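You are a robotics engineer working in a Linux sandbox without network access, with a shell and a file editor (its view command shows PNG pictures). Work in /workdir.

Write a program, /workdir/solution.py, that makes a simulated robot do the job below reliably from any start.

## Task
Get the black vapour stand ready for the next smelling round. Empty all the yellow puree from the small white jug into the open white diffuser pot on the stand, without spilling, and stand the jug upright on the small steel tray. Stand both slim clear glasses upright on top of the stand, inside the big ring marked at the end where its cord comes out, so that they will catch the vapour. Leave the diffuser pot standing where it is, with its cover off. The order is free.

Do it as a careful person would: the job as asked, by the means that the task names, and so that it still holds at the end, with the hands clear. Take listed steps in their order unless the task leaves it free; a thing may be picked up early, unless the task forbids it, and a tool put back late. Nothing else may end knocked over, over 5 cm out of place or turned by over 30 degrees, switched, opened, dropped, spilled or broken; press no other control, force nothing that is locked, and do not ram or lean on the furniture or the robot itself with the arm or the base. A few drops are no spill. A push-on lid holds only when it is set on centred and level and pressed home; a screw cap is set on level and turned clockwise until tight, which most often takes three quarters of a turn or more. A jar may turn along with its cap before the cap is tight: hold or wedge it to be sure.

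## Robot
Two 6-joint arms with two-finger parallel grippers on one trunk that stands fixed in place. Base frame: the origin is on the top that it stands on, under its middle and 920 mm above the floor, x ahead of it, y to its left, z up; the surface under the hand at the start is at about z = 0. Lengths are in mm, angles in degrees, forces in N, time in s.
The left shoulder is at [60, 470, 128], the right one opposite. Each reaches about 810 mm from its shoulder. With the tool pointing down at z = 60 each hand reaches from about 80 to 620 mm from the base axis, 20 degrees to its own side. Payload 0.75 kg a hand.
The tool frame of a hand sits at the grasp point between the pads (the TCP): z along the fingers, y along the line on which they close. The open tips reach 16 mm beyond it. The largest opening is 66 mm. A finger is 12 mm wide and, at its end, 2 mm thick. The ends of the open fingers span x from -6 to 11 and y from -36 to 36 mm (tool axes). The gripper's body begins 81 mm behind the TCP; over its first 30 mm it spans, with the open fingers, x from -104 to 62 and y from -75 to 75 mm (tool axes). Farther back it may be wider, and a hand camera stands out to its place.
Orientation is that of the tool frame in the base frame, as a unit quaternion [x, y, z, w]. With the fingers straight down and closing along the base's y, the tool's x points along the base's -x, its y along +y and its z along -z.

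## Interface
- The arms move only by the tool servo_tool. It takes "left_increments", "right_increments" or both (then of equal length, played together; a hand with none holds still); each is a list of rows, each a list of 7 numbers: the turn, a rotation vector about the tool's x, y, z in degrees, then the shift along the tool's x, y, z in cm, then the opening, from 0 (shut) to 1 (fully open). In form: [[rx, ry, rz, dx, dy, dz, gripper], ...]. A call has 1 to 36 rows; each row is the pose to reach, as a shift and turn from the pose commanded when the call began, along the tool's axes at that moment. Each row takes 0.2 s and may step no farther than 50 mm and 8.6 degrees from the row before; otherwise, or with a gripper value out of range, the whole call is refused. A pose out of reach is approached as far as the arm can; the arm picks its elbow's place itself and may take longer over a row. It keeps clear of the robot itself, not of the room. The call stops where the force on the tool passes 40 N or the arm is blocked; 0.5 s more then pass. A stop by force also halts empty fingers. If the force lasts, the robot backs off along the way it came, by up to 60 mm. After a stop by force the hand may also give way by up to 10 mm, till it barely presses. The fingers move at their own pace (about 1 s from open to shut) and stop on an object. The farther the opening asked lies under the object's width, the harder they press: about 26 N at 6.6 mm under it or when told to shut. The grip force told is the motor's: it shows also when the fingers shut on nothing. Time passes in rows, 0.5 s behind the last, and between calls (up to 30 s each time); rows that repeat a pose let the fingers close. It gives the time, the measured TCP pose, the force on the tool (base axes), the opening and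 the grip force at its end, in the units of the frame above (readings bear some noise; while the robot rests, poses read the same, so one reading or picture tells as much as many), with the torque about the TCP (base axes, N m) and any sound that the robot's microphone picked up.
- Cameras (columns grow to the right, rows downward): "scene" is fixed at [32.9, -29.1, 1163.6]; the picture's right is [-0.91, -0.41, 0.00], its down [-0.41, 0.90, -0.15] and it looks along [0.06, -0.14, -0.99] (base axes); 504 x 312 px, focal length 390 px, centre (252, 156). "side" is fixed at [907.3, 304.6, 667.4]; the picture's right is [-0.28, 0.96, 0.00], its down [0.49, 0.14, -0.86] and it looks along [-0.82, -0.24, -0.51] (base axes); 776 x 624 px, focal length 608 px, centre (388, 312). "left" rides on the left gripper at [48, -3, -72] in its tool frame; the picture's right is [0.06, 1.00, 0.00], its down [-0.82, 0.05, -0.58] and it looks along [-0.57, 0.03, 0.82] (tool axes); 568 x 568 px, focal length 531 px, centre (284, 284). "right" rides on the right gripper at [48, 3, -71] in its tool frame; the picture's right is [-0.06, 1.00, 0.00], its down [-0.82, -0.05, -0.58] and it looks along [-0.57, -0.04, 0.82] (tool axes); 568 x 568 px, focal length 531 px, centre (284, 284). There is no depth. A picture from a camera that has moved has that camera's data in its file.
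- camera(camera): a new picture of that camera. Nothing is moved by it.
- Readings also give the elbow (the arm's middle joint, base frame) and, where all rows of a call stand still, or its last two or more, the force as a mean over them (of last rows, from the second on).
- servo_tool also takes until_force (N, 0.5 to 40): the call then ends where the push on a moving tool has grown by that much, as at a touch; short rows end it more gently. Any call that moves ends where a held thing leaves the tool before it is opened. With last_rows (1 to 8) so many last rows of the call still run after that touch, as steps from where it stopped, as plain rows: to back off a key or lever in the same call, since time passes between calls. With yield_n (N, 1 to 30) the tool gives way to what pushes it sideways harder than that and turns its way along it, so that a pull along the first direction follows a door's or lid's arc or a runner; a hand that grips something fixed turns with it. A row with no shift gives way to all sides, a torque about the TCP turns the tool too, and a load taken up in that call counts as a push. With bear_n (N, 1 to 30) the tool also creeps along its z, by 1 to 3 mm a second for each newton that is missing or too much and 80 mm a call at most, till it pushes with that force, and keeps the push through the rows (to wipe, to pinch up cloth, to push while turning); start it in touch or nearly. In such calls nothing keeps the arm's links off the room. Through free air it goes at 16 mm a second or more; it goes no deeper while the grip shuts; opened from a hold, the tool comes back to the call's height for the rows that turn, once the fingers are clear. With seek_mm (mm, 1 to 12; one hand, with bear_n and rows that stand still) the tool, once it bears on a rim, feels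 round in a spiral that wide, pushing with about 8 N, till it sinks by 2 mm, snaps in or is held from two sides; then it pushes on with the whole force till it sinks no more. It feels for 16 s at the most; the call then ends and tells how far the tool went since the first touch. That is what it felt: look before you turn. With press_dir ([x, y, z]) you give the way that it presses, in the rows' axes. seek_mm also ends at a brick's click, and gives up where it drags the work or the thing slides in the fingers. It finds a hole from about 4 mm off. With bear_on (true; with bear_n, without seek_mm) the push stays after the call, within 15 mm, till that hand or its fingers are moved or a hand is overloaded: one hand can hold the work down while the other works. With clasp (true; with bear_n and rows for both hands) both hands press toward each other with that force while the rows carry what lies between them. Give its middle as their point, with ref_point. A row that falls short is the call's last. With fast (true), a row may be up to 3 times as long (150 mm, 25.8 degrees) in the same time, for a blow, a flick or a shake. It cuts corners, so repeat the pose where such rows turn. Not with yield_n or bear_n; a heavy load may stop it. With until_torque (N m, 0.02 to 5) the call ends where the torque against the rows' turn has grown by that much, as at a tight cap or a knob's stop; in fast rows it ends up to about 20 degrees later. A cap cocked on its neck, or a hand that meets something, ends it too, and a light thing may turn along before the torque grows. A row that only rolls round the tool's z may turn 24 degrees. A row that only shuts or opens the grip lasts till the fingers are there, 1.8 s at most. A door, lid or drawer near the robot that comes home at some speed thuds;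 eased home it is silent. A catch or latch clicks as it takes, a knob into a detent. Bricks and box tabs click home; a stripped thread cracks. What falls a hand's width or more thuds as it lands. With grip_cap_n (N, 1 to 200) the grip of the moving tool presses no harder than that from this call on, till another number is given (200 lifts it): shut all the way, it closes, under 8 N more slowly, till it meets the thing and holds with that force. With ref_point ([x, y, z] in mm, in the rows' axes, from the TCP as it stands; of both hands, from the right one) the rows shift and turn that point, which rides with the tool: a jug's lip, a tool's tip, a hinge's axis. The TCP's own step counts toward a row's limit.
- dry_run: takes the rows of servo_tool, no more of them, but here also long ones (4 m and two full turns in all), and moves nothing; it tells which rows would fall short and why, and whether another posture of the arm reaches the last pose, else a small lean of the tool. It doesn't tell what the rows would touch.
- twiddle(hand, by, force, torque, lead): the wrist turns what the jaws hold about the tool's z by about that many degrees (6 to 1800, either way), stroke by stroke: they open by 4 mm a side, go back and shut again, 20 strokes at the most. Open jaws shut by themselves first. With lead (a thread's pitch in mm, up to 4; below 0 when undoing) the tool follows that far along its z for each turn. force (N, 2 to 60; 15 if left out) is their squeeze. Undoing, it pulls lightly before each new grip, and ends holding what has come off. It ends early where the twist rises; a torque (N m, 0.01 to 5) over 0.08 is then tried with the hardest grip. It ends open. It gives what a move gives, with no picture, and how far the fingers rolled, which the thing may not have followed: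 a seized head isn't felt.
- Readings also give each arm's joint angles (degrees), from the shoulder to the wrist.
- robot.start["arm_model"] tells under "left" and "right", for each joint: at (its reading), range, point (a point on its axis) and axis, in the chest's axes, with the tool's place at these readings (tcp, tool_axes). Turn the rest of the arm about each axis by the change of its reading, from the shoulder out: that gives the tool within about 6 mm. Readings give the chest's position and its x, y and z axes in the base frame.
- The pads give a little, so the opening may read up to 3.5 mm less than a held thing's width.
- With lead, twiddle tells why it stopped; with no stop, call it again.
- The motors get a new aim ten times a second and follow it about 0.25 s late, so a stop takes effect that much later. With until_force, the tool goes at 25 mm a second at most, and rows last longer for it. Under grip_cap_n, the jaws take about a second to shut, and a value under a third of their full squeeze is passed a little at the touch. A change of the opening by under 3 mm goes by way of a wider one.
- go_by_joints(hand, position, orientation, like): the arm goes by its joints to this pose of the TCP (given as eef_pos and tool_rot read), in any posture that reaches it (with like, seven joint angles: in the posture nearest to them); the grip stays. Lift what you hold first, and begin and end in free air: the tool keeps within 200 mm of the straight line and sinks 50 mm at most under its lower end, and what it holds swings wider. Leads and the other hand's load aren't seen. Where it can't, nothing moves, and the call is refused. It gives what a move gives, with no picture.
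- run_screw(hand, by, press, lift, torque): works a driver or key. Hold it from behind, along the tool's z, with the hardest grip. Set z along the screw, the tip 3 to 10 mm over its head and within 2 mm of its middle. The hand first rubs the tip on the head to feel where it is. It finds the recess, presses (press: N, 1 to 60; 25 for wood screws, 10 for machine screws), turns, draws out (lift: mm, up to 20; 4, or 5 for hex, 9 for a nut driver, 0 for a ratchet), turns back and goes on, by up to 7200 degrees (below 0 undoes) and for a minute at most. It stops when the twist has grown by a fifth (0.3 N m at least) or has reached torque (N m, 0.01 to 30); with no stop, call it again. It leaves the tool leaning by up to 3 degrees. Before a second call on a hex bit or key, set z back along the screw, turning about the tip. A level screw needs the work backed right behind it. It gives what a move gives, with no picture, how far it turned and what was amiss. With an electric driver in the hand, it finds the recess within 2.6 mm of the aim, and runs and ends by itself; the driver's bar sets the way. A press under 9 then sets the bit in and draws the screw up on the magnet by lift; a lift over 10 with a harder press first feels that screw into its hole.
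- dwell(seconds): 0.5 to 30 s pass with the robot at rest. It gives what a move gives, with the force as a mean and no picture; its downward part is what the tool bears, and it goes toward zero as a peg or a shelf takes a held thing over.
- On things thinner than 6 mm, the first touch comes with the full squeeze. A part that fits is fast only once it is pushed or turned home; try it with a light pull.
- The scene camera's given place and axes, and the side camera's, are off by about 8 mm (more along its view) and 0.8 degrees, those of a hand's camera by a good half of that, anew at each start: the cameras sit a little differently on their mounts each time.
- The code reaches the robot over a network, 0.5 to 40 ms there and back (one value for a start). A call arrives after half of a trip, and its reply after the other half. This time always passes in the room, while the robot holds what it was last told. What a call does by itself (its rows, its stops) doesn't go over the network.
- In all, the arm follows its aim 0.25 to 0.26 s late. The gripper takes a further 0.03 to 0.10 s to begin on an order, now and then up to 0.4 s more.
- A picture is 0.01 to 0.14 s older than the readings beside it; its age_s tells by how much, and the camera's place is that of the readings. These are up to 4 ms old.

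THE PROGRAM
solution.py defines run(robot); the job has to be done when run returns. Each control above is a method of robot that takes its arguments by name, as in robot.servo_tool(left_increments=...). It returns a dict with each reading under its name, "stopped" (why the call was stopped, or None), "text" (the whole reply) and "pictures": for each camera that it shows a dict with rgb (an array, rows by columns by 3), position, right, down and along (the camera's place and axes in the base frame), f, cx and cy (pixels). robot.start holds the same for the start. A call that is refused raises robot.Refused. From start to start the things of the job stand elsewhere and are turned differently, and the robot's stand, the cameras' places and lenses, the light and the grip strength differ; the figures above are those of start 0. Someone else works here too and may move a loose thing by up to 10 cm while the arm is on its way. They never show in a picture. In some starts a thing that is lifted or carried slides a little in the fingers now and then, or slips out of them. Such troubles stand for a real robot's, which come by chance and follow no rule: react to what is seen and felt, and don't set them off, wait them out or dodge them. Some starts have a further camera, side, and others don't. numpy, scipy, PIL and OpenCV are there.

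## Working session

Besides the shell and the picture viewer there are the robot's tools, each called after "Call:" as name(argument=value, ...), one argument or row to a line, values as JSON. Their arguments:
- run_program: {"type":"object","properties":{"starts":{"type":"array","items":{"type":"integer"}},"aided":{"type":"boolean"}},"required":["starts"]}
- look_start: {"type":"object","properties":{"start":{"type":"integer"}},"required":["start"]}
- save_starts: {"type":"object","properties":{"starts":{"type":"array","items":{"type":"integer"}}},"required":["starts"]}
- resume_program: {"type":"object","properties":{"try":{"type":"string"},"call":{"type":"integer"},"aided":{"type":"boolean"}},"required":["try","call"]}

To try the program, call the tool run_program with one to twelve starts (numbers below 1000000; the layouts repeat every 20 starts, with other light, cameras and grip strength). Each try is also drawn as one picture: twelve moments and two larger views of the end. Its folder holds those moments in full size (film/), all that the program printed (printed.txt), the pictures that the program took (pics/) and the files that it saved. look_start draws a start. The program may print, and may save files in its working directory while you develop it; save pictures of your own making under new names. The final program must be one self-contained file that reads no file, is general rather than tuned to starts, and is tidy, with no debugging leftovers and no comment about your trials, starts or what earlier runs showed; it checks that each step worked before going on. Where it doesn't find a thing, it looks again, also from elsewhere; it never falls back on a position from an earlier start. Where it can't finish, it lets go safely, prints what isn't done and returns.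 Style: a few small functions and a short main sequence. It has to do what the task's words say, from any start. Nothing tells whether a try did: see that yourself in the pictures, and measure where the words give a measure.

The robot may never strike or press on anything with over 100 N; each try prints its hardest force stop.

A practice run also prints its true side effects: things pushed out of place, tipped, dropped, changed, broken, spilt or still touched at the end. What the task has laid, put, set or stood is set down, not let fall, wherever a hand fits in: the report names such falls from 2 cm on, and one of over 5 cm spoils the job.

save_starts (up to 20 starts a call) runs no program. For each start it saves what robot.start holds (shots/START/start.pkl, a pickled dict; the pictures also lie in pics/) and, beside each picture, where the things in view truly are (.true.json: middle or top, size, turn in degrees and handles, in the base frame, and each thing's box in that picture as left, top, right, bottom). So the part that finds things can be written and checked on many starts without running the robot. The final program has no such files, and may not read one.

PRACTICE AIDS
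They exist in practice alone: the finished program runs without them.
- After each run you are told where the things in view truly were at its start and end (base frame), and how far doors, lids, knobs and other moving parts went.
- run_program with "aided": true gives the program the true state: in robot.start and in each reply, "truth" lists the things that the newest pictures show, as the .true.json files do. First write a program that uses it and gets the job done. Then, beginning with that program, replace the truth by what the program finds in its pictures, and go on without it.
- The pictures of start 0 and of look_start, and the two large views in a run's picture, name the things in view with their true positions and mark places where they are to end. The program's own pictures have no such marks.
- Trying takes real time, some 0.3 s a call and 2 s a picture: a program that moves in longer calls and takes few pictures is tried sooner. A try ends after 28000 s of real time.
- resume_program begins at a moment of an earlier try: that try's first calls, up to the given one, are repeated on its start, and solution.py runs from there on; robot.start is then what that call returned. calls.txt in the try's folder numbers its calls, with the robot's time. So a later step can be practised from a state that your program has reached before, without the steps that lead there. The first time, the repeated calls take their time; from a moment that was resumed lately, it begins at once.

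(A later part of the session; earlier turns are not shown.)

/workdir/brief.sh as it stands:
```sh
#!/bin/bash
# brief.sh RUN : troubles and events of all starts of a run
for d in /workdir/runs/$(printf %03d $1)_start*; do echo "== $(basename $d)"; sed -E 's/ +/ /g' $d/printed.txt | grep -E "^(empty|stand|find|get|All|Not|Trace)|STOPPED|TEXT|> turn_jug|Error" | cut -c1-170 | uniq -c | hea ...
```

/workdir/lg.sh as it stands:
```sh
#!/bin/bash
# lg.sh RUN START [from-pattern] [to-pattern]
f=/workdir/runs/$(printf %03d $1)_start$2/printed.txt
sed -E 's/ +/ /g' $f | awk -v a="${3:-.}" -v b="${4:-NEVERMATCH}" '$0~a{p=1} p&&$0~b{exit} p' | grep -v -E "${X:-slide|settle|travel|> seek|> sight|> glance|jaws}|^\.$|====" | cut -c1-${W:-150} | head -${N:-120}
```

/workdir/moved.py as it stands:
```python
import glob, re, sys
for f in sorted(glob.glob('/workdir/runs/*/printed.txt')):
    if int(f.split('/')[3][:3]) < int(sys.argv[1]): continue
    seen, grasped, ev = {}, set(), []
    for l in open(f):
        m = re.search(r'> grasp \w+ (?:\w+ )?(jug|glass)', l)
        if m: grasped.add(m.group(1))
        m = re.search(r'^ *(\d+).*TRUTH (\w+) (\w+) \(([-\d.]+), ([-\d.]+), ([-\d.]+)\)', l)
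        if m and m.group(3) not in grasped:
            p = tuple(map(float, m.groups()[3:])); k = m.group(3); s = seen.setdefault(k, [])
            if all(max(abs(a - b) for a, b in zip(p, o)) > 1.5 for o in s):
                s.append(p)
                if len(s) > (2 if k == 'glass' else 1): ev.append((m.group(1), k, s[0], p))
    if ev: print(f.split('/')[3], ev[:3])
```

Call:
run_program(
  starts=[47,44,45,50,53,56],
  aided=true,
)

```text
start 47: the program ran to its end; ended at 549 s after 403 calls; force stops 0; side effects: none; picture: runs/017_start47/film.png
truly, at the start (base frame, mm): milk jug middle [43.0, 239.0, 50.0], turned -99.0 degrees; mist diffuser middle [-150.0, 129.0, 114.0], turned 121.0 degrees; catch tray top [-157.0, 366.0, 4.0], turned 169.0 degrees; aroma glass middle [10.0, 135.0, 49.0], turned 140.0 degrees; second vapour ring top [-196.0, 77.0, 75.0], turned 90.0 degrees; aroma glass middle [98.0, 70.0, 49.0], turned -67.0 degrees
truly, at the end (base frame, mm): milk jug middle [-148.0, 353.0, 54.0], turned -107.0 degrees; mist diffuser middle [-150.0, 129.0, 114.0], turned 121.0 degrees; catch tray top [-157.0, 366.0, 4.0], turned 169.0 degrees; aroma glass middle [-198.0, 27.0, 124.0], turned 117.0 degrees; second vapour ring top [-196.0, 77.0, 75.0], turned 90.0 degrees; aroma glass middle [-221.0, 93.0, 124.0], turned -122.0 degrees
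truly, parts that move: second mist switch turns from 0 (shut) to 50 (open) degrees: -0 at the start, -0 to -0 on the way, -0 at the end; first mist switch turns from 0 (shut) to 50 (open) degrees: -0 at the start, -0 to -0 on the way, -0 at the end
======================================================================================================================================================================================================================================================================================================================================================================================================================================================================================================================================================================================================================================================================================================================================================================================================================================================================================================================================================================================================================================================================================================================================================================================================================================================================================================================================================================================================================================================================================================================================================================================================================================================================================================================================================================================================================================================================================================================================================================================================================================================================================================================================================================================================================================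=============================================================================================================================================================================================================================================================================================================================================================

start 44: the program ran to its end; ended at 330 s after 264 calls; force stops 0; side effects: none; picture: runs/017_start44/film.png
truly, at the start (base frame, mm): milk jug middle [56.0, -119.0, 50.0], turned 161.0 degrees; mist diffuser middle [356.0, 13.0, 114.0], turned -64.0 degrees; catch tray top [256.0, -149.0, 4.0], turned 68.0 degrees; aroma glass middle [88.0, 17.0, 49.0], turned 2.0 degrees; second vapour ring top [296.0, 73.0, 75.0], turned -90.0 degrees; aroma glass middle [89.0, 96.0, 49.0], turned -54.0 degrees; black photo camera middle [275.0, -518.0, 56.0], turned -165.0 degrees; diffuser cover middle [480.0, 380.0, 52.0], turned -90.0 degrees; first mist switch middle [187.0, 280.0, 30.0], turned to -0.0 degrees (shut 0.0, open 50.0); pencil middle [280.0, 675.0, 4.0], turned -2.0 degrees; pear juice test tube middle [592.0, 437.0, 54.0], turned -92.0 degrees; water test tube middle [591.0, 409.0, 54.0], turned -92.0 degrees; water test tube middle [590.0, 382.0, 54.0], turned -92.0 degrees; black vapour stand cord middle [456.0, -436.0, -48.0]; black vapour stand middle [296.0, 180.0, 43.0], turned -90.0 degrees; water test tube middle [607.0, -474.0, 54.0], turned -91.0 degrees
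truly, at the end (base frame, mm): milk jug middle [244.0, -138.0, 54.0], turned 131.0 degrees; mist diffuser middle [356.0, 13.0, 114.0], turned -64.0 degrees; catch tray top [256.0, -149.0, 4.0], turned 68.0 degrees; aroma glass middle [252.0, 50.0, 124.0], turned 14.0 degrees; second vapour ring top [296.0, 73.0, 75.0], turned -90.0 degrees; aroma glass middle [337.0, 100.0, 124.0], turned -44.0 degrees; black photo camera middle [275.0, -518.0, 56.0], turned -165.0 degrees; diffuser cover middle [480.0, 380.0, 52.0], turned -90.0 degrees; first mist switch middle [187.0, 280.0, 30.0], turned to -0.0 degrees (shut 0.0, open 50.0); pencil middle [280.0, 675.0, 4.0], turned -2.0 degrees; black vapour stand cord middle [456.0, -436.0, -48.0]; pear juice test tube middle [592.0, 437.0, 54.0], turned -92.0 degrees; water test tube middle [607.0, -474.0, 54.0], turned -91.0 degrees; water test tube middle [591.0, 409.0, 54.0], turned -92.0 degrees; water test tube middle [606.0, -501.0, 54.0], turned -91.0 degrees; pear juice test tube middle [607.0, -446.0, 54.0], turned -91.0 degrees
truly, parts that move: first mist switch turns from 0 (shut) to 50 (open) degrees: -0 at the start, -0 to -0 on the way, -0 at the end; second mist switch turns from 0 (shut) to 50 (open) degrees: -0 at the start, -0 to -0 on the way, -0 at the end
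================================================================================================================================================================================================================================================================================================================================================================================================================================================================================================================================================================================================================================================================================================================================================================================================================================================================================================================================================================================================================================================================================================================================================================================================================================================================================================================================================================================================================================================================================================================================================================================================================================================================================================================================================================================================================================================================================================================================================================================================================================================================================================================================================================================================================================================================================================================================================================================================================================================================================================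===================================================================================================

start 45: the program ran to its end; ended at 300 s after 255 calls; force stops 0; side effects: none; picture: runs/017_start45/film.png
truly, at the start (base frame, mm): milk jug middle [95.0, -235.0, 50.0], turned 134.0 degrees; mist diffuser middle [302.0, 153.0, 114.0], turned 146.0 degrees; catch tray top [261.0, -219.0, 4.0], turned 177.0 degrees; aroma glass middle [103.0, 28.0, 49.0], turned -72.0 degrees; second vapour ring top [296.0, 73.0, 75.0], turned -90.0 degrees; aroma glass middle [31.0, 112.0, 49.0], turned 115.0 degrees; black photo camera middle [275.0, -518.0, 56.0], turned -165.0 degrees; diffuser cover middle [480.0, 380.0, 52.0], turned -90.0 degrees; pencil middle [280.0, 675.0, 4.0], turned -2.0 degrees; pear juice test tube middle [592.0, 437.0, 54.0], turned -92.0 degrees; water test tube middle [591.0, 409.0, 54.0], turned -92.0 degrees; black vapour stand middle [296.0, 180.0, 43.0], turned -90.0 degrees; water test tube middle [590.0, 382.0, 54.0], turned -92.0 degrees; black vapour stand cord middle [456.0, -436.0, -48.0]; water test tube middle [607.0, -474.0, 54.0], turned -91.0 degrees; grinder catch tray middle [261.0, -219.0, 7.0], turned 177.0 degrees
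truly, at the end (base frame, mm): milk jug middle [253.0, -204.0, 54.0], turned 112.0 degrees; mist diffuser middle [302.0, 153.0, 114.0], turned 146.0 degrees; catch tray top [261.0, -219.0, 4.0], turned 177.0 degrees; aroma glass middle [252.0, 50.0, 124.0], turned -61.0 degrees; second vapour ring top [296.0, 73.0, 75.0], turned -90.0 degrees; aroma glass middle [344.0, 84.0, 124.0], turned 119.0 degrees; black photo camera middle [275.0, -518.0, 56.0], turned -165.0 degrees; diffuser cover middle [480.0, 380.0, 52.0], turned -90.0 degrees; pencil middle [280.0, 675.0, 4.0], turned -2.0 degrees; pear juice test tube middle [592.0, 437.0, 54.0], turned -92.0 degrees; water test tube middle [591.0, 409.0, 54.0], turned -92.0 degrees; water test tube middle [590.0, 382.0, 54.0], turned -92.0 degrees; black vapour stand cord middle [456.0, -436.0, -48.0]; water test tube middle [607.0, -474.0, 54.0], turned -91.0 degrees; black tasting cup middle [585.0, 556.0, 50.0], turned -90.0 degrees; water test tube middle [606.0, -501.0, 54.0], turned -91.0 degrees
truly, parts that move: second mist switch turns from 0 (shut) to 50 (open) degrees: -0 at the start, -0 to -0 on the way, -0 at the end; first mist switch turns from 0 (shut) to 50 (open) degrees: -0 at the start, -0 to -0 on the way, -0 at the end
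================================================================================================================================================================================================================================================================================================================================================================================================================================================================================================================================================================================================================================================================================================================================================================================================================================================================================================================================================================================================================================================================================================================================================================================================================================================================================================================================================================================================================================================================================================================================================================================================================================================================================================================================================================================================================================================================================================================================================================================================================================================================================================================================================================================================================================================================================================================================================================================================================================================================================================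===================================================================================================

start 50: the program ran to its end; ended at 354 s after 284 calls; force stops 0; side effects: none; picture: runs/017_start50/film.png
truly, at the start (base frame, mm): milk jug middle [94.0, -262.0, 50.0], turned 176.0 degrees; mist diffuser middle [296.0, 16.0, 114.0], turned 76.0 degrees; catch tray top [260.0, -210.0, 4.0], turned -90.0 degrees; aroma glass middle [139.0, 3.0, 49.0], turned 151.0 degrees; second vapour ring top [296.0, 23.0, 75.0], turned -90.0 degrees; aroma glass middle [27.0, 174.0, 49.0], turned -105.0 degrees; black photo camera middle [275.0, -568.0, 56.0], turned -165.0 degrees; diffuser cover middle [480.0, 330.0, 52.0], turned -90.0 degrees; pencil middle [280.0, 625.0, 4.0], turned -2.0 degrees; black tasting cup middle [585.0, 506.0, 50.0], turned -90.0 degrees; black vapour stand cord middle [456.0, -486.0, -48.0]; pear juice test tube middle [592.0, 387.0, 54.0], turned -92.0 degrees; pear juice test tube middle [607.0, -496.0, 54.0], turned -91.0 degrees; water test tube middle [591.0, 359.0, 54.0], turned -92.0 degrees; grinder catch tray middle [260.0, -210.0, 7.0], turned -90.0 degrees; water test tube middle [607.0, -524.0, 54.0], turned -91.0 degrees
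truly, at the end (base frame, mm): milk jug middle [253.0, -202.0, 54.0], turned 108.0 degrees; mist diffuser middle [296.0, 16.0, 114.0], turned 76.0 degrees; catch tray top [260.0, -210.0, 4.0], turned -90.0 degrees; aroma glass middle [320.0, 91.0, 124.0], turned -139.0 degrees; aroma glass middle [231.0, 61.0, 124.0], turned -31.0 degrees; black photo camera middle [275.0, -568.0, 56.0], turned -165.0 degrees; diffuser cover middle [480.0, 330.0, 52.0], turned -90.0 degrees; pencil middle [280.0, 625.0, 4.0], turned -2.0 degrees; black tasting cup middle [585.0, 506.0, 50.0], turned -90.0 degrees; black vapour stand cord middle [456.0, -486.0, -48.0]; pear juice test tube middle [592.0, 387.0, 54.0], turned -92.0 degrees; pear juice test tube middle [607.0, -496.0, 54.0], turned -91.0 degrees; water test tube middle [591.0, 359.0, 54.0], turned -92.0 degrees; water test tube middle [607.0, -524.0, 54.0], turned -91.0 degrees; water test tube middle [606.0, -551.0, 54.0], turned -91.0 degrees; water test tube middle [590.0, 332.0, 54.0], turned -92.0 degrees
truly, parts that move: second mist switch turns from 0 (shut) to 50 (open) degrees: -0 at the start, -0 to -0 on the way, -0 at the end; first mist switch turns from 0 (shut) to 50 (open) degrees: -0 at the start, -0 to -0 on the way, -0 at the end
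================================================================================================================================================================================================================================================================================================================================================================================================================================================================================================================================================================================================================================================================================================================================================================================================================================================================================================================================================================================================================================================================================================================================================================================================================================================================================================================================================================================================================================================================================================================================================================================================================================================================================================================================================================================================================================================================================================================================================================================================================================================================================================================================================================================================================================================================================================================================================================================================================================================================================================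===================================================================================================

start 53: the program ran to its end; ended at 326 s after 252 calls; force stops 0; side effects: none; picture: runs/017_start53/film.png
truly, at the start (base frame, mm): milk jug middle [9.0, -302.0, 50.0], turned 8.0 degrees; mist diffuser middle [254.0, -132.0, 114.0], turned -141.0 degrees; catch tray top [266.0, -516.0, 4.0], turned -178.0 degrees; aroma glass middle [-2.0, -165.0, 49.0], turned 156.0 degrees; second vapour ring top [296.0, -177.0, 75.0], turned -90.0 degrees; aroma glass middle [75.0, -66.0, 49.0], turned 165.0 degrees; pencil middle [280.0, 425.0, 4.0], turned -2.0 degrees; judge 3 score sheet middle [321.0, 575.0, 3.0]; judge 3 clipboard middle [330.0, 575.0, 7.0], turned -89.0 degrees; judge 3 clipboard clip middle [450.0, 577.0, 8.0], turned to 1.2 degrees (shut 0.0, open 34.0); water test tube middle [590.0, 503.0, 54.0], turned -88.0 degrees; water test tube middle [589.0, 531.0, 54.0], turned -88.0 degrees; pear juice test tube middle [588.0, 558.0, 54.0], turned -88.0 degrees; grinder catch tray middle [266.0, -516.0, 7.0], turned -178.0 degrees; lime syrup test tube middle [613.0, 504.0, 54.0], turned -88.0 degrees; lime syrup test tube middle [612.0, 531.0, 54.0], turned -88.0 degrees
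truly, at the end (base frame, mm): milk jug middle [280.0, -514.0, 54.0], turned 0.0 degrees; mist diffuser middle [254.0, -132.0, 114.0], turned -141.0 degrees; catch tray top [266.0, -516.0, 4.0], turned -178.0 degrees; aroma glass middle [340.0, -150.0, 124.0], turned 67.0 degrees; second vapour ring top [296.0, -177.0, 75.0], turned -90.0 degrees; aroma glass middle [263.0, -214.0, 124.0], turned 116.0 degrees; pencil middle [280.0, 425.0, 4.0], turned -2.0 degrees; grinder catch tray middle [266.0, -516.0, 7.0], turned -178.0 degrees; judge 3 score sheet middle [321.0, 575.0, 3.0]; judge 3 clipboard middle [330.0, 575.0, 7.0], turned -89.0 degrees; judge 3 clipboard clip middle [450.0, 577.0, 8.0], turned to 1.2 degrees (shut 0.0, open 34.0); water test tube middle [590.0, 503.0, 54.0], turned -88.0 degrees; water test tube middle [589.0, 531.0, 54.0], turned -88.0 degrees; black photo camera middle [275.0, -768.0, 56.0], turned -165.0 degrees; black tasting cup middle [610.0, -550.0, 50.0], turned -90.0 degrees; cherry juice test tube middle [587.0, -301.0, 54.0], turned 91.0 degrees
truly, parts that move: judge 3 clipboard clip turns from 0 (shut) to 34 (open) degrees: 1.2 at the start, 1.2 to 1.2 on the way, 1.2 at the end; second mist switch turns from 0 (shut) to 50 (open) degrees: -0 at the start, -0 to -0 on the way, -0 at the end; first mist switch turns from 0 (shut) to 50 (open) degrees: -0 at the start, -0 to -0 on the way, -0 at the end
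================================================================================================================================================================================================================================================================================================================================================================================================================================================================================================================================================================================================================================================================================================================================================================================================================================================================================================================================================================================================================================================================================================================================================================================================================================================================================================================================================================================================================================================================================================================================================================================================================================================================================================================================================================================================================================================================================================================================================================================================================================================================================================================================================================================================================================================================================================================================================================================================================================================================================================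===================================================================================================

start 56: the program ran to its end; ended at 302 s after 248 calls; force stops 0; side effects: none; picture: runs/017_start56/film.png
truly, at the start (base frame, mm): milk jug middle [111.0, -120.0, 50.0], turned 14.0 degrees; mist diffuser middle [327.0, 182.0, 114.0], turned -27.0 degrees; catch tray top [260.0, -110.0, 4.0], turned -90.0 degrees; aroma glass middle [80.0, 84.0, 49.0], turned 53.0 degrees; second vapour ring top [296.0, 123.0, 75.0], turned -90.0 degrees; aroma glass middle [129.0, 240.0, 49.0], turned 16.0 degrees; black photo camera middle [275.0, -468.0, 56.0], turned -165.0 degrees; diffuser cover middle [480.0, 430.0, 52.0], turned -90.0 degrees; first mist switch middle [187.0, 330.0, 30.0], turned to -0.0 degrees (shut 0.0, open 50.0); black vapour stand middle [296.0, 230.0, 43.0], turned -90.0 degrees; water test tube middle [591.0, 459.0, 54.0], turned -92.0 degrees; water test tube middle [590.0, 432.0, 54.0], turned -92.0 degrees; pear juice test tube middle [592.0, 487.0, 54.0], turned -92.0 degrees; water test tube middle [606.0, -451.0, 54.0], turned -91.0 degrees; water test tube middle [607.0, -424.0, 54.0], turned -91.0 degrees; black vapour stand cord middle [456.0, -386.0, -48.0]
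truly, at the end (base frame, mm): milk jug middle [275.0, -124.0, 54.0], turned -64.0 degrees; mist diffuser middle [327.0, 182.0, 114.0], turned -27.0 degrees; catch tray top [260.0, -110.0, 4.0], turned -90.0 degrees; aroma glass middle [251.0, 97.0, 124.0], turned 64.0 degrees; second vapour ring top [296.0, 123.0, 75.0], turned -90.0 degrees; aroma glass middle [337.0, 100.0, 124.0], turned -14.0 degrees; black photo camera middle [275.0, -468.0, 56.0], turned -165.0 degrees; diffuser cover middle [480.0, 430.0, 52.0], turned -90.0 degrees; first mist switch middle [187.0, 330.0, 30.0], turned to -0.0 degrees (shut 0.0, open 50.0); black vapour stand middle [296.0, 230.0, 43.0], turned -90.0 degrees; water test tube middle [591.0, 459.0, 54.0], turned -92.0 degrees; pear juice test tube middle [592.0, 487.0, 54.0], turned -92.0 degrees; water test tube middle [590.0, 432.0, 54.0], turned -92.0 degrees; water test tube middle [606.0, -451.0, 54.0], turned -91.0 degrees; water test tube middle [607.0, -424.0, 54.0], turned -91.0 degrees; black vapour stand cord middle [456.0, -386.0, -48.0]
truly, parts that move: first mist switch turns from 0 (shut) to 50 (open) degrees: -0 at the start, -0 to -0 on the way, -0 at the end; second mist switch turns from 0 (shut) to 50 (open) degrees: -0 at the start, -0 to -0 on the way, -0 at the end
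================================================================================================================================================================================================================================================================================================================================================================================================================================================================================================================================================================================================================================================================================================================================================================================================================================================================================================================================================================================================================================================================================================================================================================================================================================================================================================================================================================================================================================================================================================================================================================================================================================================================================================================================================================================================================================================================================================================================================================================================================================================================================================================================================================================================================================================================================================================================================================================================================================================================================================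===================================================================================================
```

```bash
cd /workdir && ./brief.sh 17; python3 moved.py 17; grep -c side runs/017_start47/printed.txt
```

```text
== 017_start44
      1  193 491 #156 TEXT go_by_joints was refused: it found no way there; nothing moved [83.74765206497806, -2.8768207066606863, 0.0, 109.95759165059009, 79.6894245472834, -24.
      1 All done.
== 017_start45
      1  164 448 #137 TEXT go_by_joints was refused: it found no way there; nothing moved [86.67904361980642, 8.271883710804753, 0.0, 94.03369056320494, -94.05551018180361, 24.18
      1 All done.
== 017_start47
      1  134 289 #107 > turn_jug 
      1  276 706 #219 STOPPED stopped in row 10 (left hand): the held thing left the tool; the commanded pose is now the measured one | [0.2, -4.5, 4.8] [0.2, 0.0, 0.1]
      1 stand the first glass in the ring: the left arm was stopped: stopped in row 10 (left hand): the held thing left the tool; the commanded pose is now the measured one
      4 stand the first glass in the ring: the first glass is not seen where it was
      1 All done.
== 017_start50
      1  123 266 #98 > turn_jug 
      1  177 391 #136 TEXT go_by_joints was refused: it found no way there; nothing moved [90.71070669457848, 11.573314466766176, 0.0, 97.38169700536343, 74.143960785579, -25.553
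      1 All done.
== 017_start53
      1  105 220 #80 > turn_jug 
      1  158 341 #117 TEXT go_by_joints was refused: it found no way there; nothing moved [68.67229582837747, -36.80718256179223, 0.0, 140.31081731898198, -104.26055563426232, -2
      1 All done.
== 017_start56
      1  157 424 #127 TEXT go_by_joints was refused: it found no way there; nothing moved [65.86870672565124, -21.741277147829823, 0.0, 137.73520361427484, 79.44467498684865, -27
      1 All done.
0
```

```bash
cd /workdir && W=190 N=75 X="> seek|> sight|> glance|settle|slide|jaws|go_along|let_go|! (grasp|move|sight|lift)" ./lg.sh 17 47 "> move_glass" "find second"
```

```text
 254 653 #202 > move_glass first glass arr864 arr864
 254 654 #202 > grasp left first glass (9.5 134.8 0.0 y-60 t0.0) (3.0 0.0 72.0 y180 t180.0) [98.3 -3.2 99.2 -0. 84. 38.3]
 266 682 #213 refine [left@46] glass (9.5 134.8 0.0 y-60 t0.0) [12 12 0] (0.0 0.0 0.0 y0 t0.0) -> [0.77 (7.0 135.3 0.0 y-60 t0.0)]
 268 687 #215 refine [left@47] glass (7.0 135.3 0.0 y-60 t0.0) [12 12 0] (0.0 0.0 0.0 y0 t0.0) -> [0.74 (6.4 135.5 0.0 y-60 t0.0)]
 272 695 #217 > lift left
 276 706 #219 STOPPED stopped in row 10 (left hand): the held thing left the tool; the commanded pose is now the measured one | [0.2, -4.5, 4.8] [0.2, 0.0, 0.1]
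stand the first glass in the ring: the left arm was stopped: stopped in row 10 (left hand): the held thing left the tool; the commanded pose is now the measured one
 282 720 #223 > find first glass
 283 724 #225 TRUTH aroma glass (101.0, 152.0, 18.0) -56.0 92
 283 724 #225 search [left@48] glass arr2685 -> [[0.22 (64.0 144.4 0.0 y0 t0.0)] [0.18 (67.6 157.2 0.0 y0 t0.0)] [0.18 (50.1 149.3 0.0 y0 t0.0)]]
 283 725 #225 search [left@48] lying glass arr731 -> [[0.38 (86.6 81.3 20.5 y138 t92.4)] [0.28 (122.3 32.4 20.5 y-167 t92.4)] [0.27 (125.2 22.3 20.5 y-117 t92.4)]]
 292 744 #232 search [right@49] glass arr317 -> [[0.59 (96.3 68.1 0.0 y0 t0.0)] [0.26 (103.4 54.2 0.0 y0 t0.0)] [0.19 (128.3 73.0 0.0 y0 t0.0)]]
 301 762 #239 search [left@50] glass arr933 -> [[0.26 (-97.0 127.8 75.0 y0 t0.0)] [0.23 (-88.3 147.5 75.0 y0 t0.0)] [0.15 (15.6 -68.8 0.0 y0 t0.0)]]
 301 763 #239 search [left@50] lying glass arr277 -> [[0.42 (0.6 -18.0 20.5 y80 t92.4)] [0.30 (12.1 -6.8 20.5 y132 t92.4)] [0.26 (36.3 -29.8 20.5 y118 t92.4)]]
 310 783 #246 search [right@51] glass arr317 -> [[0.26 (0.2 -44.6 0.0 y0 t0.0)] [0.20 (-29.9 -42.3 0.0 y0 t0.0)] [0.19 (13.9 -53.6 0.0 y0 t0.0)]]
 310 783 #246 search [right@51] lying glass arr90 -> [[0.39 (-64.0 -25.7 20.5 y170 t92.4)] [0.28 (-78.7 -53.1 20.5 y-166 t92.4)] [0.23 (-21.4 -21.3 20.5 y88 t92.4)]]
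 319 801 #253 search [left@52] glass arr1956 -> [[0.21 (-70.7 181.0 0.0 y0 t0.0)] [0.21 (-71.8 158.6 0.0 y0 t0.0)] [0.20 (-72.3 172.8 0.0 y0 t0.0)]]
 319 802 #253 search [left@52] lying glass arr537 -> [[0.56 (54.2 133.5 20.5 y-156 t92.4)] [0.34 (70.2 145.3 20.5 y-158 t92.4)] [0.27 (69.7 131.5 20.5 y147 t92.4)]]
 322 808 #255 search [left@53] glass arr317 -> [[0.28 (74.9 145.7 0.0 y0 t0.0)] [0.27 (71.1 152.8 0.0 y0 t0.0)] [0.23 (91.3 170.8 0.0 y0 t0.0)]]
 322 808 #255 search [left@53] lying glass arr90 -> [[0.55 (55.4 131.7 20.5 y-154 t92.4)] [0.36 (71.2 141.1 20.5 y-157 t92.4)] [0.33 (125.0 165.5 20.5 y26 t92.4)]]
 322 808 #255 > move_glass first glass arr864 arr864
 322 819 #255 > grasp left first glass (55.4 131.7 20.5 y-154 t92.4) (-6.0 0.0 60.0 y180 t130.0) [ 46.4 -5.5 111.9 39.9 89.5 65.8]
 338 845 #259 refine [left@54] lying glass (55.4 131.7 20.5 y-154 t92.4) [6 12 0] (18.4 0.0 49.8 y180 t92.4) -> [0.46 (74.9 140.4 20.5 y-155 t92.4)]
stand the first glass in the ring: the first glass is not seen where it was
 344 855 #264 > find first glass
 346 861 #267 search [left@55] glass arr2952 -> [[0.25 (122.9 42.7 0.0 y0 t0.0)] [0.20 (72.2 138.7 0.0 y0 t0.0)] [0.19 (58.2 144.1 0.0 y0 t0.0)]]
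 346 861 #267 search [left@55] lying glass arr786 -> [[0.62 (55.9 132.8 20.5 y-154 t92.4)] [0.41 (71.4 140.0 20.5 y-153 t92.4)] [0.32 (87.1 81.6 20.5 y135 t92.4)]]
 349 866 #269 search [left@56] glass arr317 -> [[0.25 (77.8 166.5 0.0 y0 t0.0)] [0.19 (80.1 138.8 0.0 y0 t0.0)] [0.16 (82.3 148.6 0.0 y0 t0.0)]]
 349 867 #269 search [left@56] lying glass arr90 -> [[0.47 (53.7 132.4 20.5 y-155 t92.4)] [0.25 (129.6 155.8 20.5 y17 t92.4)] [0.25 (77.3 139.1 20.5 y-150 t92.4)]]
 349 867 #269 > move_glass first glass arr864 arr864
 349 877 #269 > grasp left first glass (53.7 132.4 20.5 y-155 t92.4) (-6.0 0.0 60.0 y180 t130.0) [ 46.7 -5.2 111.6 39.7 89.8 65.5]
 366 904 #275 refine [left@57] lying glass (53.7 132.4 20.5 y-155 t92.4) [6 12 0] (18.4 0.0 49.8 y180 t92.4) -> [0.47 (76.3 140.9 20.5 y-155 t92.4)]
stand the first glass in the ring: the first glass is not seen where it was
 372 913 #280 > find first glass
 374 917 #282 search [left@58] glass arr3163 -> [[0.23 (69.9 139.5 0.0 y0 t0.0)] [0.19 (60.9 134.9 0.0 y0 t0.0)] [0.18 (99.8 152.9 0.0 y0 t0.0)]]
 374 918 #282 search [left@58] lying glass arr828 -> [[0.61 (55.4 132.1 20.5 y-154 t92.4)] [0.36 (74.7 143.6 20.5 y-156 t92.4)] [0.35 (126.0 165.7 20.5 y25 t92.4)]]
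 376 924 #284 search [left@59] glass arr317 -> [[0.22 (77.6 162.8 0.0 y0 t0.0)] [0.19 (103.1 154.8 0.0 y0 t0.0)] [0.16 (69.0 146.5 0.0 y0 t0.0)]]
 376 925 #284 search [left@59] lying glass arr90 -> [[0.55 (55.4 133.0 20.5 y-155 t92.4)] [0.32 (124.6 166.3 20.5 y27 t92.4)] [0.29 (73.0 142.6 20.5 y-155 t92.4)]]
 376 925 #284 > move_glass first glass arr864 arr864
 376 934 #284 > grasp left first glass (55.4 133.0 20.5 y-155 t92.4) (-6.0 0.0 60.0 y180 t130.0) [ 46.4 -5.1 111.5 39.7 90. 65.3]
 393 960 #290 refine [left@60] lying glass (55.4 133.0 20.5 y-155 t92.4) [6 12 0] (18.4 0.0 49.8 y180 t92.4) -> [0.44 (71.2 139.3 20.5 y-155 t92.4)]
stand the first glass in the ring: the first glass is not seen where it was
 399 970 #295 > find first glass
 401 974 #297 search [left@61] glass arr2912 -> [[0.22 (58.1 139.4 0.0 y0 t0.0)] [0.20 (99.6 154.8 0.0 y0 t0.0)] [0.19 (73.9 144.8 0.0 y0 t0.0)]]
 401 975 #297 search [left@61] lying glass arr769 -> [[0.61 (54.9 132.5 20.5 y-155 t92.4)] [0.41 (73.3 141.5 20.5 y-154 t92.4)] [0.35 (124.6 165.7 20.5 y25 t92.4)]]
 404 980 #299 search [left@62] glass arr317 -> [[0.20 (71.1 163.6 0.0 y0 t0.0)] [0.18 (117.5 162.1 0.0 y0 t0.0)] [0.18 (92.7 177.3 0.0 y0 t0.0)]]
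 404 981 #299 search [left@62] lying glass arr90 -> [[0.51 (54.8 133.4 20.5 y-156 t92.4)] [0.35 (70.4 141.3 20.5 y-157 t92.4)] [0.27 (124.2 167.1 20.5 y27 t92.4)]]
 404 981 #299 > move_glass first glass arr864 arr864
 404 990 #299 > grasp left first glass (54.8 133.4 20.5 y-156 t92.4) (-6.0 0.0 60.0 y180 t130.0) [ 46.6 -4.9 111.2 39.6 90.2 65.1]
 420 1019 #304 refine [left@63] lying glass (54.8 133.4 20.5 y-156 t92.4) [6 12 0] (18.4 0.0 49.8 y180 t92.4) -> [0.45 (78.7 141.7 20.5 y-154 t92.4)]
stand the first glass in the ring: the first glass is not seen where it was
```

```bash
cd /workdir && ls && wc -l p*.py && cat build.sh
```

```text
C.pkl
V.pkl
__pycache__
base.pkl
brief.sh
build.sh
cal5.py
cal6.py
calib.py
dbg.py
dev.py
fake.py
ff.pkl
fing2.py
gset.py
guard.npy
heldglass.pkl
hfit.py
inhand.py
ji.txt
jt.py
lay.py
lg.sh
ly.txt
mkres.py
mont.py
mot.py
moved.py
obs.pkl
old
ov.py
p1_geometry.py
p2_room.py
p3_vision.py
p4_arm.py
p5_job.py
pics
plan.py
prof.py
runs
shots
sol.py
solution.py
start0
sub.py
t1.py
t10.py
t11.py
t12.py
t13.py
t14.py
t15.py
t16.py
t2.py
t20.py
t21.py
t22.py
t23.py
t24.py
t25.py
t26.py
t3.py
t4.py
t5.py
t6.py
t7.py
t8.py
t9.py
v
vis.py
  115 p1_geometry.py
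  111 p2_room.py
  289 p3_vision.py
  178 p4_arm.py
  593 p5_job.py
  107 plan.py
    9 prof.py
 1402 total
#!/bin/bash
cd /workdir
cat p1_geometry.py p2_room.py p3_vision.py p4_arm.py p5_job.py > sol.py
if [ "$1" = final ]; then cp sol.py solution.py; else cat sol.py dbg.py > solution.py; fi
if [ "$1" = noside ]; then cat >> solution.py <<'EOT'
_run2 = run
def run(robot):
    robot.start['pictures'].pop('side', None); _run2(robot)
EOT
fi
if [ -n "$2" ]; then cat $2 >> solution.py; fi
python3 -m py_compile solution.py && wc -l sol.py
```

```bash
cd /workdir && cat p1_geometry.py p2*.py
```

```text
"""Empty the jug into the diffuser pot, stand it on the tray, and stand both glasses in the ring at the cord's end.

Poses are 4 x 4 matrices in the base frame, in mm and degrees; a thing's frame has its origin under its middle.
"""
from itertools import product

import cv2
import numpy as np
from numpy.linalg import inv, norm
from scipy.sparse.csgraph import dijkstra
from scipy.spatial.transform import Rotation


class Trouble(Exception):
    """A step did not go as it should."""


# ---------------------------------------------------------------- poses and kinematics

SHOULDER = {'right': np.array([60., -470, 128]), 'left': np.array([60., 470, 128])}
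MIRROR = {'right': 1, 'left': -1}
UPPER_ARM, FOREARM, HAND = np.array([60., 0, 300]), 300., 199.8
LOWEST, HIGHEST = np.array([-175., -104, 19, -175, -105, -175]), np.array([175., 70, 178, 175, 126, 175])
PARKED = np.array([0., -19, 91, 0, 109, 0])


def shift(x=0., y=0., z=0.):
    x, y, z = np.broadcast_arrays(x, y, z)
    pose = np.tile(np.eye(4), x.shape + (1, 1))
    pose[..., :3, 3] = np.stack([x, y, z], -1)
    return pose


def turn(axis, degrees):
    angle, (i, j) = np.radians(degrees), {'x': (1, 2), 'y': (2, 0), 'z': (0, 1)}[axis]
    pose = np.tile(np.eye(4), np.shape(angle) + (1, 1))
    pose[..., i, i] = pose[..., j, j] = np.cos(angle)
    pose[..., j, i], pose[..., i, j] = np.sin(angle), -np.sin(angle)
    return pose


def nudge(x):
    """The pose for a shift and a rotation vector."""
    pose = shift(*np.moveaxis(x[..., :3], -1, 0))
    pose[..., :3, :3] = Rotation.from_rotvec(x[..., 3:].reshape(-1, 3), True).as_matrix().reshape(x.shape[:-1] + (3, 3))
    return pose


def difference(a, b):
    """The nudge that leads from pose a to pose b, in the axes of a."""
    step = inv(a) @ b
    return np.concatenate([step[..., :3, 3], Rotation.from_matrix(step[..., :3, :3]).as_rotvec(True)], -1)


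def line(a, b, mm=12.):
    step = difference(a, b)
    count = int(max(norm(step[:3]) / mm, norm(step[3:]) / 5)) + 1
    return a @ nudge(np.outer(np.arange(1, count + 1) / count, step))


def aim(azimuth, pitch):
    """The tool pointing toward azimuth and down by pitch, its fingers closing level."""
    return turn('z', azimuth) @ turn('y', 90. + pitch)


def apply(pose, points):
    return points @ np.swapaxes(pose[..., :3, :3], -1, -2) + pose[..., None, :3, 3]


def apart(a, b):
    return norm(a[..., :3, 3] - b[..., :3, 3], axis=-1)


def heading(pose):
    return np.degrees(np.arctan2(pose[1, 0], pose[0, 0]))


def grid(*axes):
    return np.stack(np.meshgrid(*axes, indexing='ij'), -1).reshape(-1, len(axes)).astype(float)


def around(pose, reach, step):
    """Points in a level disc about the pose."""
    steps = np.arange(-(reach // step), reach // step + 1) * step
    points = grid(steps, steps, [0])
    return points[norm(points, axis=1) <= reach] + pose[:3, 3]


def links(hand, q):
    """The poses of the forearm and the tool."""
    q = np.moveaxis(q, -1, 0)
    waist, twist, roll = (turn('z', MIRROR[hand] * q[k]) for k in (0, 3, 5))
    forearm = shift(*SHOULDER[hand]) @ waist @ turn('y', q[1]) @ shift(*UPPER_ARM) @ turn('y', q[2])
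    return forearm, forearm @ shift(z=FOREARM) @ twist @ turn('y', q[4]) @ roll @ shift(z=HAND)


def forward(hand, q):
    return links(hand, q)[1]


def inverse(hand, tool, bend):
    """Joint angles for the tool pose, with the wrist bent to the side `bend`; nan where out of reach."""
    wrist = tool[..., :3, 3] - HAND * tool[..., :3, 2] - SHOULDER[hand]
    upper, far, kink = norm(UPPER_ARM), norm(wrist, axis=-1), np.arctan2(UPPER_ARM[0], UPPER_ARM[2])
    with np.errstate(invalid='ignore'):
        elbow = np.arccos((far ** 2 - upper ** 2 - FOREARM ** 2) / (2 * upper * FOREARM)) + kink
        lean = np.arccos((far ** 2 + upper ** 2 - FOREARM ** 2) / (2 * upper * far))
    shoulder, waist = np.arccos(wrist[..., 2] / far) - lean - kink, np.arctan2(wrist[..., 1], wrist[..., 0])
    rest = turn('y', -np.degrees(shoulder + elbow)) @ turn('z', -np.degrees(waist)) @ tool
    twist = np.arctan2(bend * rest[..., 1, 2], bend * rest[..., 0, 2])
    roll = np.arctan2(bend * rest[..., 2, 1], -bend * rest[..., 2, 0])
    wrist_bend, mirror = bend * np.arccos(rest[..., 2, 2].clip(-1, 1)), MIRROR[hand]
    return np.degrees(np.stack([mirror * waist, shoulder, elbow, mirror * twist, wrist_bend, mirror * roll], -1))


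# ---------------------------------------------------------------- free space

PLATE, TRAY_FLOOR, POT_RIM, RING = 75., 4., 153., shift(107., 0., 75.)
CLUTTER = 115.  # nothing that stands on the table is taller

# Upright rounded boxes in a thing's frame: x, y, half length, half width, rounding, height.
SOLIDS = {
    'robot': [(0, 0, 0, 0, 52, 48), (0, 0, 0, 0, 36, 110)] + [solid for y in (-470, 470) for solid in (
        (60, y, 0, 0, 68, 150), (60, y, 0, 0, 108, 22), (-70, y, 55, 40, 0, 65))],
    'stand': [(0, 0, 216, 110, 0, PLATE), (0, -112, 110, 0, 12, 45)] + [
        (x, y, 0, 0, 8, 88) for x in (-204, 12, 204) for y in (-99, 99)] + [
        (0, 1235, 2000, 1000, 0, CLUTTER), (-1450, 0, 1000, 2000, 0, CLUTTER), (1610, 0, 1000, 2000, 0, CLUTTER),
        (-200, 200, 30, 20, 50, CLUTTER)],
    'pot': [(0, 0, 0, 0, 37, 78), (0, 0, 0, 0, 42, 9)],
    'tray': [(0, 0, 58, 53, 12, 14)],
    'jug': [(0, 0, 0, 0, 39, 100), (-55, 0, 15, 0, 7, 94)],
    'glass': [(0, 0, 0, 0, 20, 98)],
}
POLE = [((0, 0, 90), (-150, 0, 570), 21), ((-110, -40, 670), (-110, 40, 670), 75)]
FEET = [((89, y, 21), (-116, y, -4), 117) for y in (-470, 470)]  # the robot keeps its hands this far off the arms' feet
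# Balls that fill a carried thing: x, y, z, radius.
BALLS = {'jug': np.array([(0, 0, 37, 39), (0, 0, 72, 33), (28, 0, 88, 13), (-52, 0, 55, 28)], float),
         'glass': np.array([(0, 0, 20, 20), (0, 0, 48, 19), (0, 0, 80, 18)], float)}


def kind_of(name):
    return name.split()[-1]


def hand_balls(gap):
    balls = [(-80, 0, -108, 33), (-45, 0, -115, 20), (48, 0, -77, 16), (0, 0, -130, 36), (0, 0, -165, 38), (0, 0, -200, 38)]
    for side in (-1, 1):
        balls += [(3, side * (gap / 2 + 2), 9, 8), (2, side * (gap / 2 + 5), -10, 13)]
        for x in (-1, 1):
            balls += [(10 * x, side * (gap / 2 + 10), -33, 14), (14 * x, side * (gap / 2 + 13), -58, 17),
                      (12 * x, side * 60, -92, 25), (12 * x, side * 20, -92, 25)]
    return np.array(balls, float)


def to_rod(points, a, b, radius):
    a, ab = np.asarray(a, float)[..., None, :], np.subtract(b, a)[..., None, :]
    along = (((points - a) * ab).sum(-1) / (ab * ab).sum(-1)).clip(0, 1)
    return norm(points - a - along[..., None] * ab, axis=-1) - radius


def to_things(points, things, rods=POLE):
    """The distance of points from the given things and rods."""
    distance = np.min([to_rod(points, *rod) for rod in rods], 0)
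    for name, pose in things.items():
        x, y, z = np.moveaxis(apply(inv(pose), points), -1, 0)
        for x0, y0, length, width, rounding, height in SOLIDS[kind_of(name)]:
            dx, dy = np.abs(x - x0) - length, np.abs(y - y0) - width
            side = np.hypot(dx.clip(0), dy.clip(0)) + np.minimum(np.maximum(dx, dy), 0) - rounding
            outside = np.hypot(side.clip(0), np.maximum(z - height, -z - 20).clip(0))
            distance = np.minimum(distance, outside + np.minimum(np.maximum(side, z - height), 0))
    return distance


def clearance(hand, q, things, rods, gap, load, floor=0., sag=0.):
    """The least room, in mm, that the arm and its load's balls have in each posture; a joint's end counts as a wall."""
    slack = 3 * (np.nan_to_num(np.minimum(q - LOWEST, HIGHEST - q).min(-1), nan=-99) - 3)
    usable, bare = slack > 0, hand_balls(gap)
    (forearm, tool), balls = links(hand, q[usable]), np.vstack([bare, load])
    points = np.concatenate([apply(tool, balls[:, :3]), apply(forearm, np.outer(np.arange(5) * 60, (0, 0, 1)))], 1)
    room = np.minimum(to_things(points - (0, 0, sag), things, rods), points[..., 2] - floor) - np.r_[balls[:, 3], [35] * 5]
    front, elbow = np.flatnonzero(balls[:, 2] > -120), forearm[:, :3, 3]
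    own = np.minimum(to_rod(points[:, front], SHOULDER[hand], elbow, 27),
                     to_rod(points[:, front], elbow, elbow + 230 * forearm[:, :3, 2], 17)) - balls[front, 3]
    feet = to_things(points[:, :len(bare)], {}, FEET) - bare[:, 3]
    slack[usable] = np.min([slack[usable], room.min(1), 1.5 * own.min(1), feet.min(1)], 0)
    return slack


def between(a, b, degrees):
    count = int(np.abs(b - a).max() / degrees) + 1
    return a + np.outer(np.arange(1, count + 1) / count, b - a)


def route(hand, start, goal, room, margin, random):
    """Postures that lead from start to goal with room all the way, from a lazily checked road map."""
    ends, mix = np.array([start, goal]), random.random((600, 1))
    near_ends = room(ends) - 2

    def free(q):
        return room(q) > np.minimum(margin, (near_ends + np.abs(q[:, None] - ends).max(2)).min(1))

    if free(between(start, goal, 2)).all():
        return ends
    tools = forward(hand, ends)
    level = turn('z', random.normal(0, 50, 600)) @ tools[random.integers(2, size=600)]
    level[:, :3, 3] = tools[0, :3, 3] + mix * (tools[1] - tools[0])[:3, 3] + random.normal((0, 0, 80), 110, (600, 3))
    nodes = random.permutation(np.vstack([inverse(hand, level, 1), inverse(hand, level, -1),
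                                          start + mix * (goal - start) + random.normal(0, 25, (600, 6))]))
    nodes = np.vstack([ends, nodes[free(nodes) & (np.abs(nodes[:, 4]) > 12)][:160]])
    cost, checked = norm((nodes[:, None] - nodes) * (2, 2, 2, 1, 1, .6), axis=2) ** 1.3, set()
    for _ in range(500):
        before, path = dijkstra(cost, indices=1, return_predecessors=True)[1], [0]
        while path[-1] > 1 or path == [0]:
            path.append(before[path[-1]])
        if path[-1] < 0:
            break
        for a, b in set(zip(path, path[1:])) - checked:
            if free(between(nodes[a], nodes[b], 2)).all():
                checked.add((a, b))
            else:
                cost[a, b] = cost[b, a] = 0
        if checked.issuperset(zip(path, path[1:])):
            return nodes[path]
    raise Trouble(f'no free way for the {hand} arm')
```

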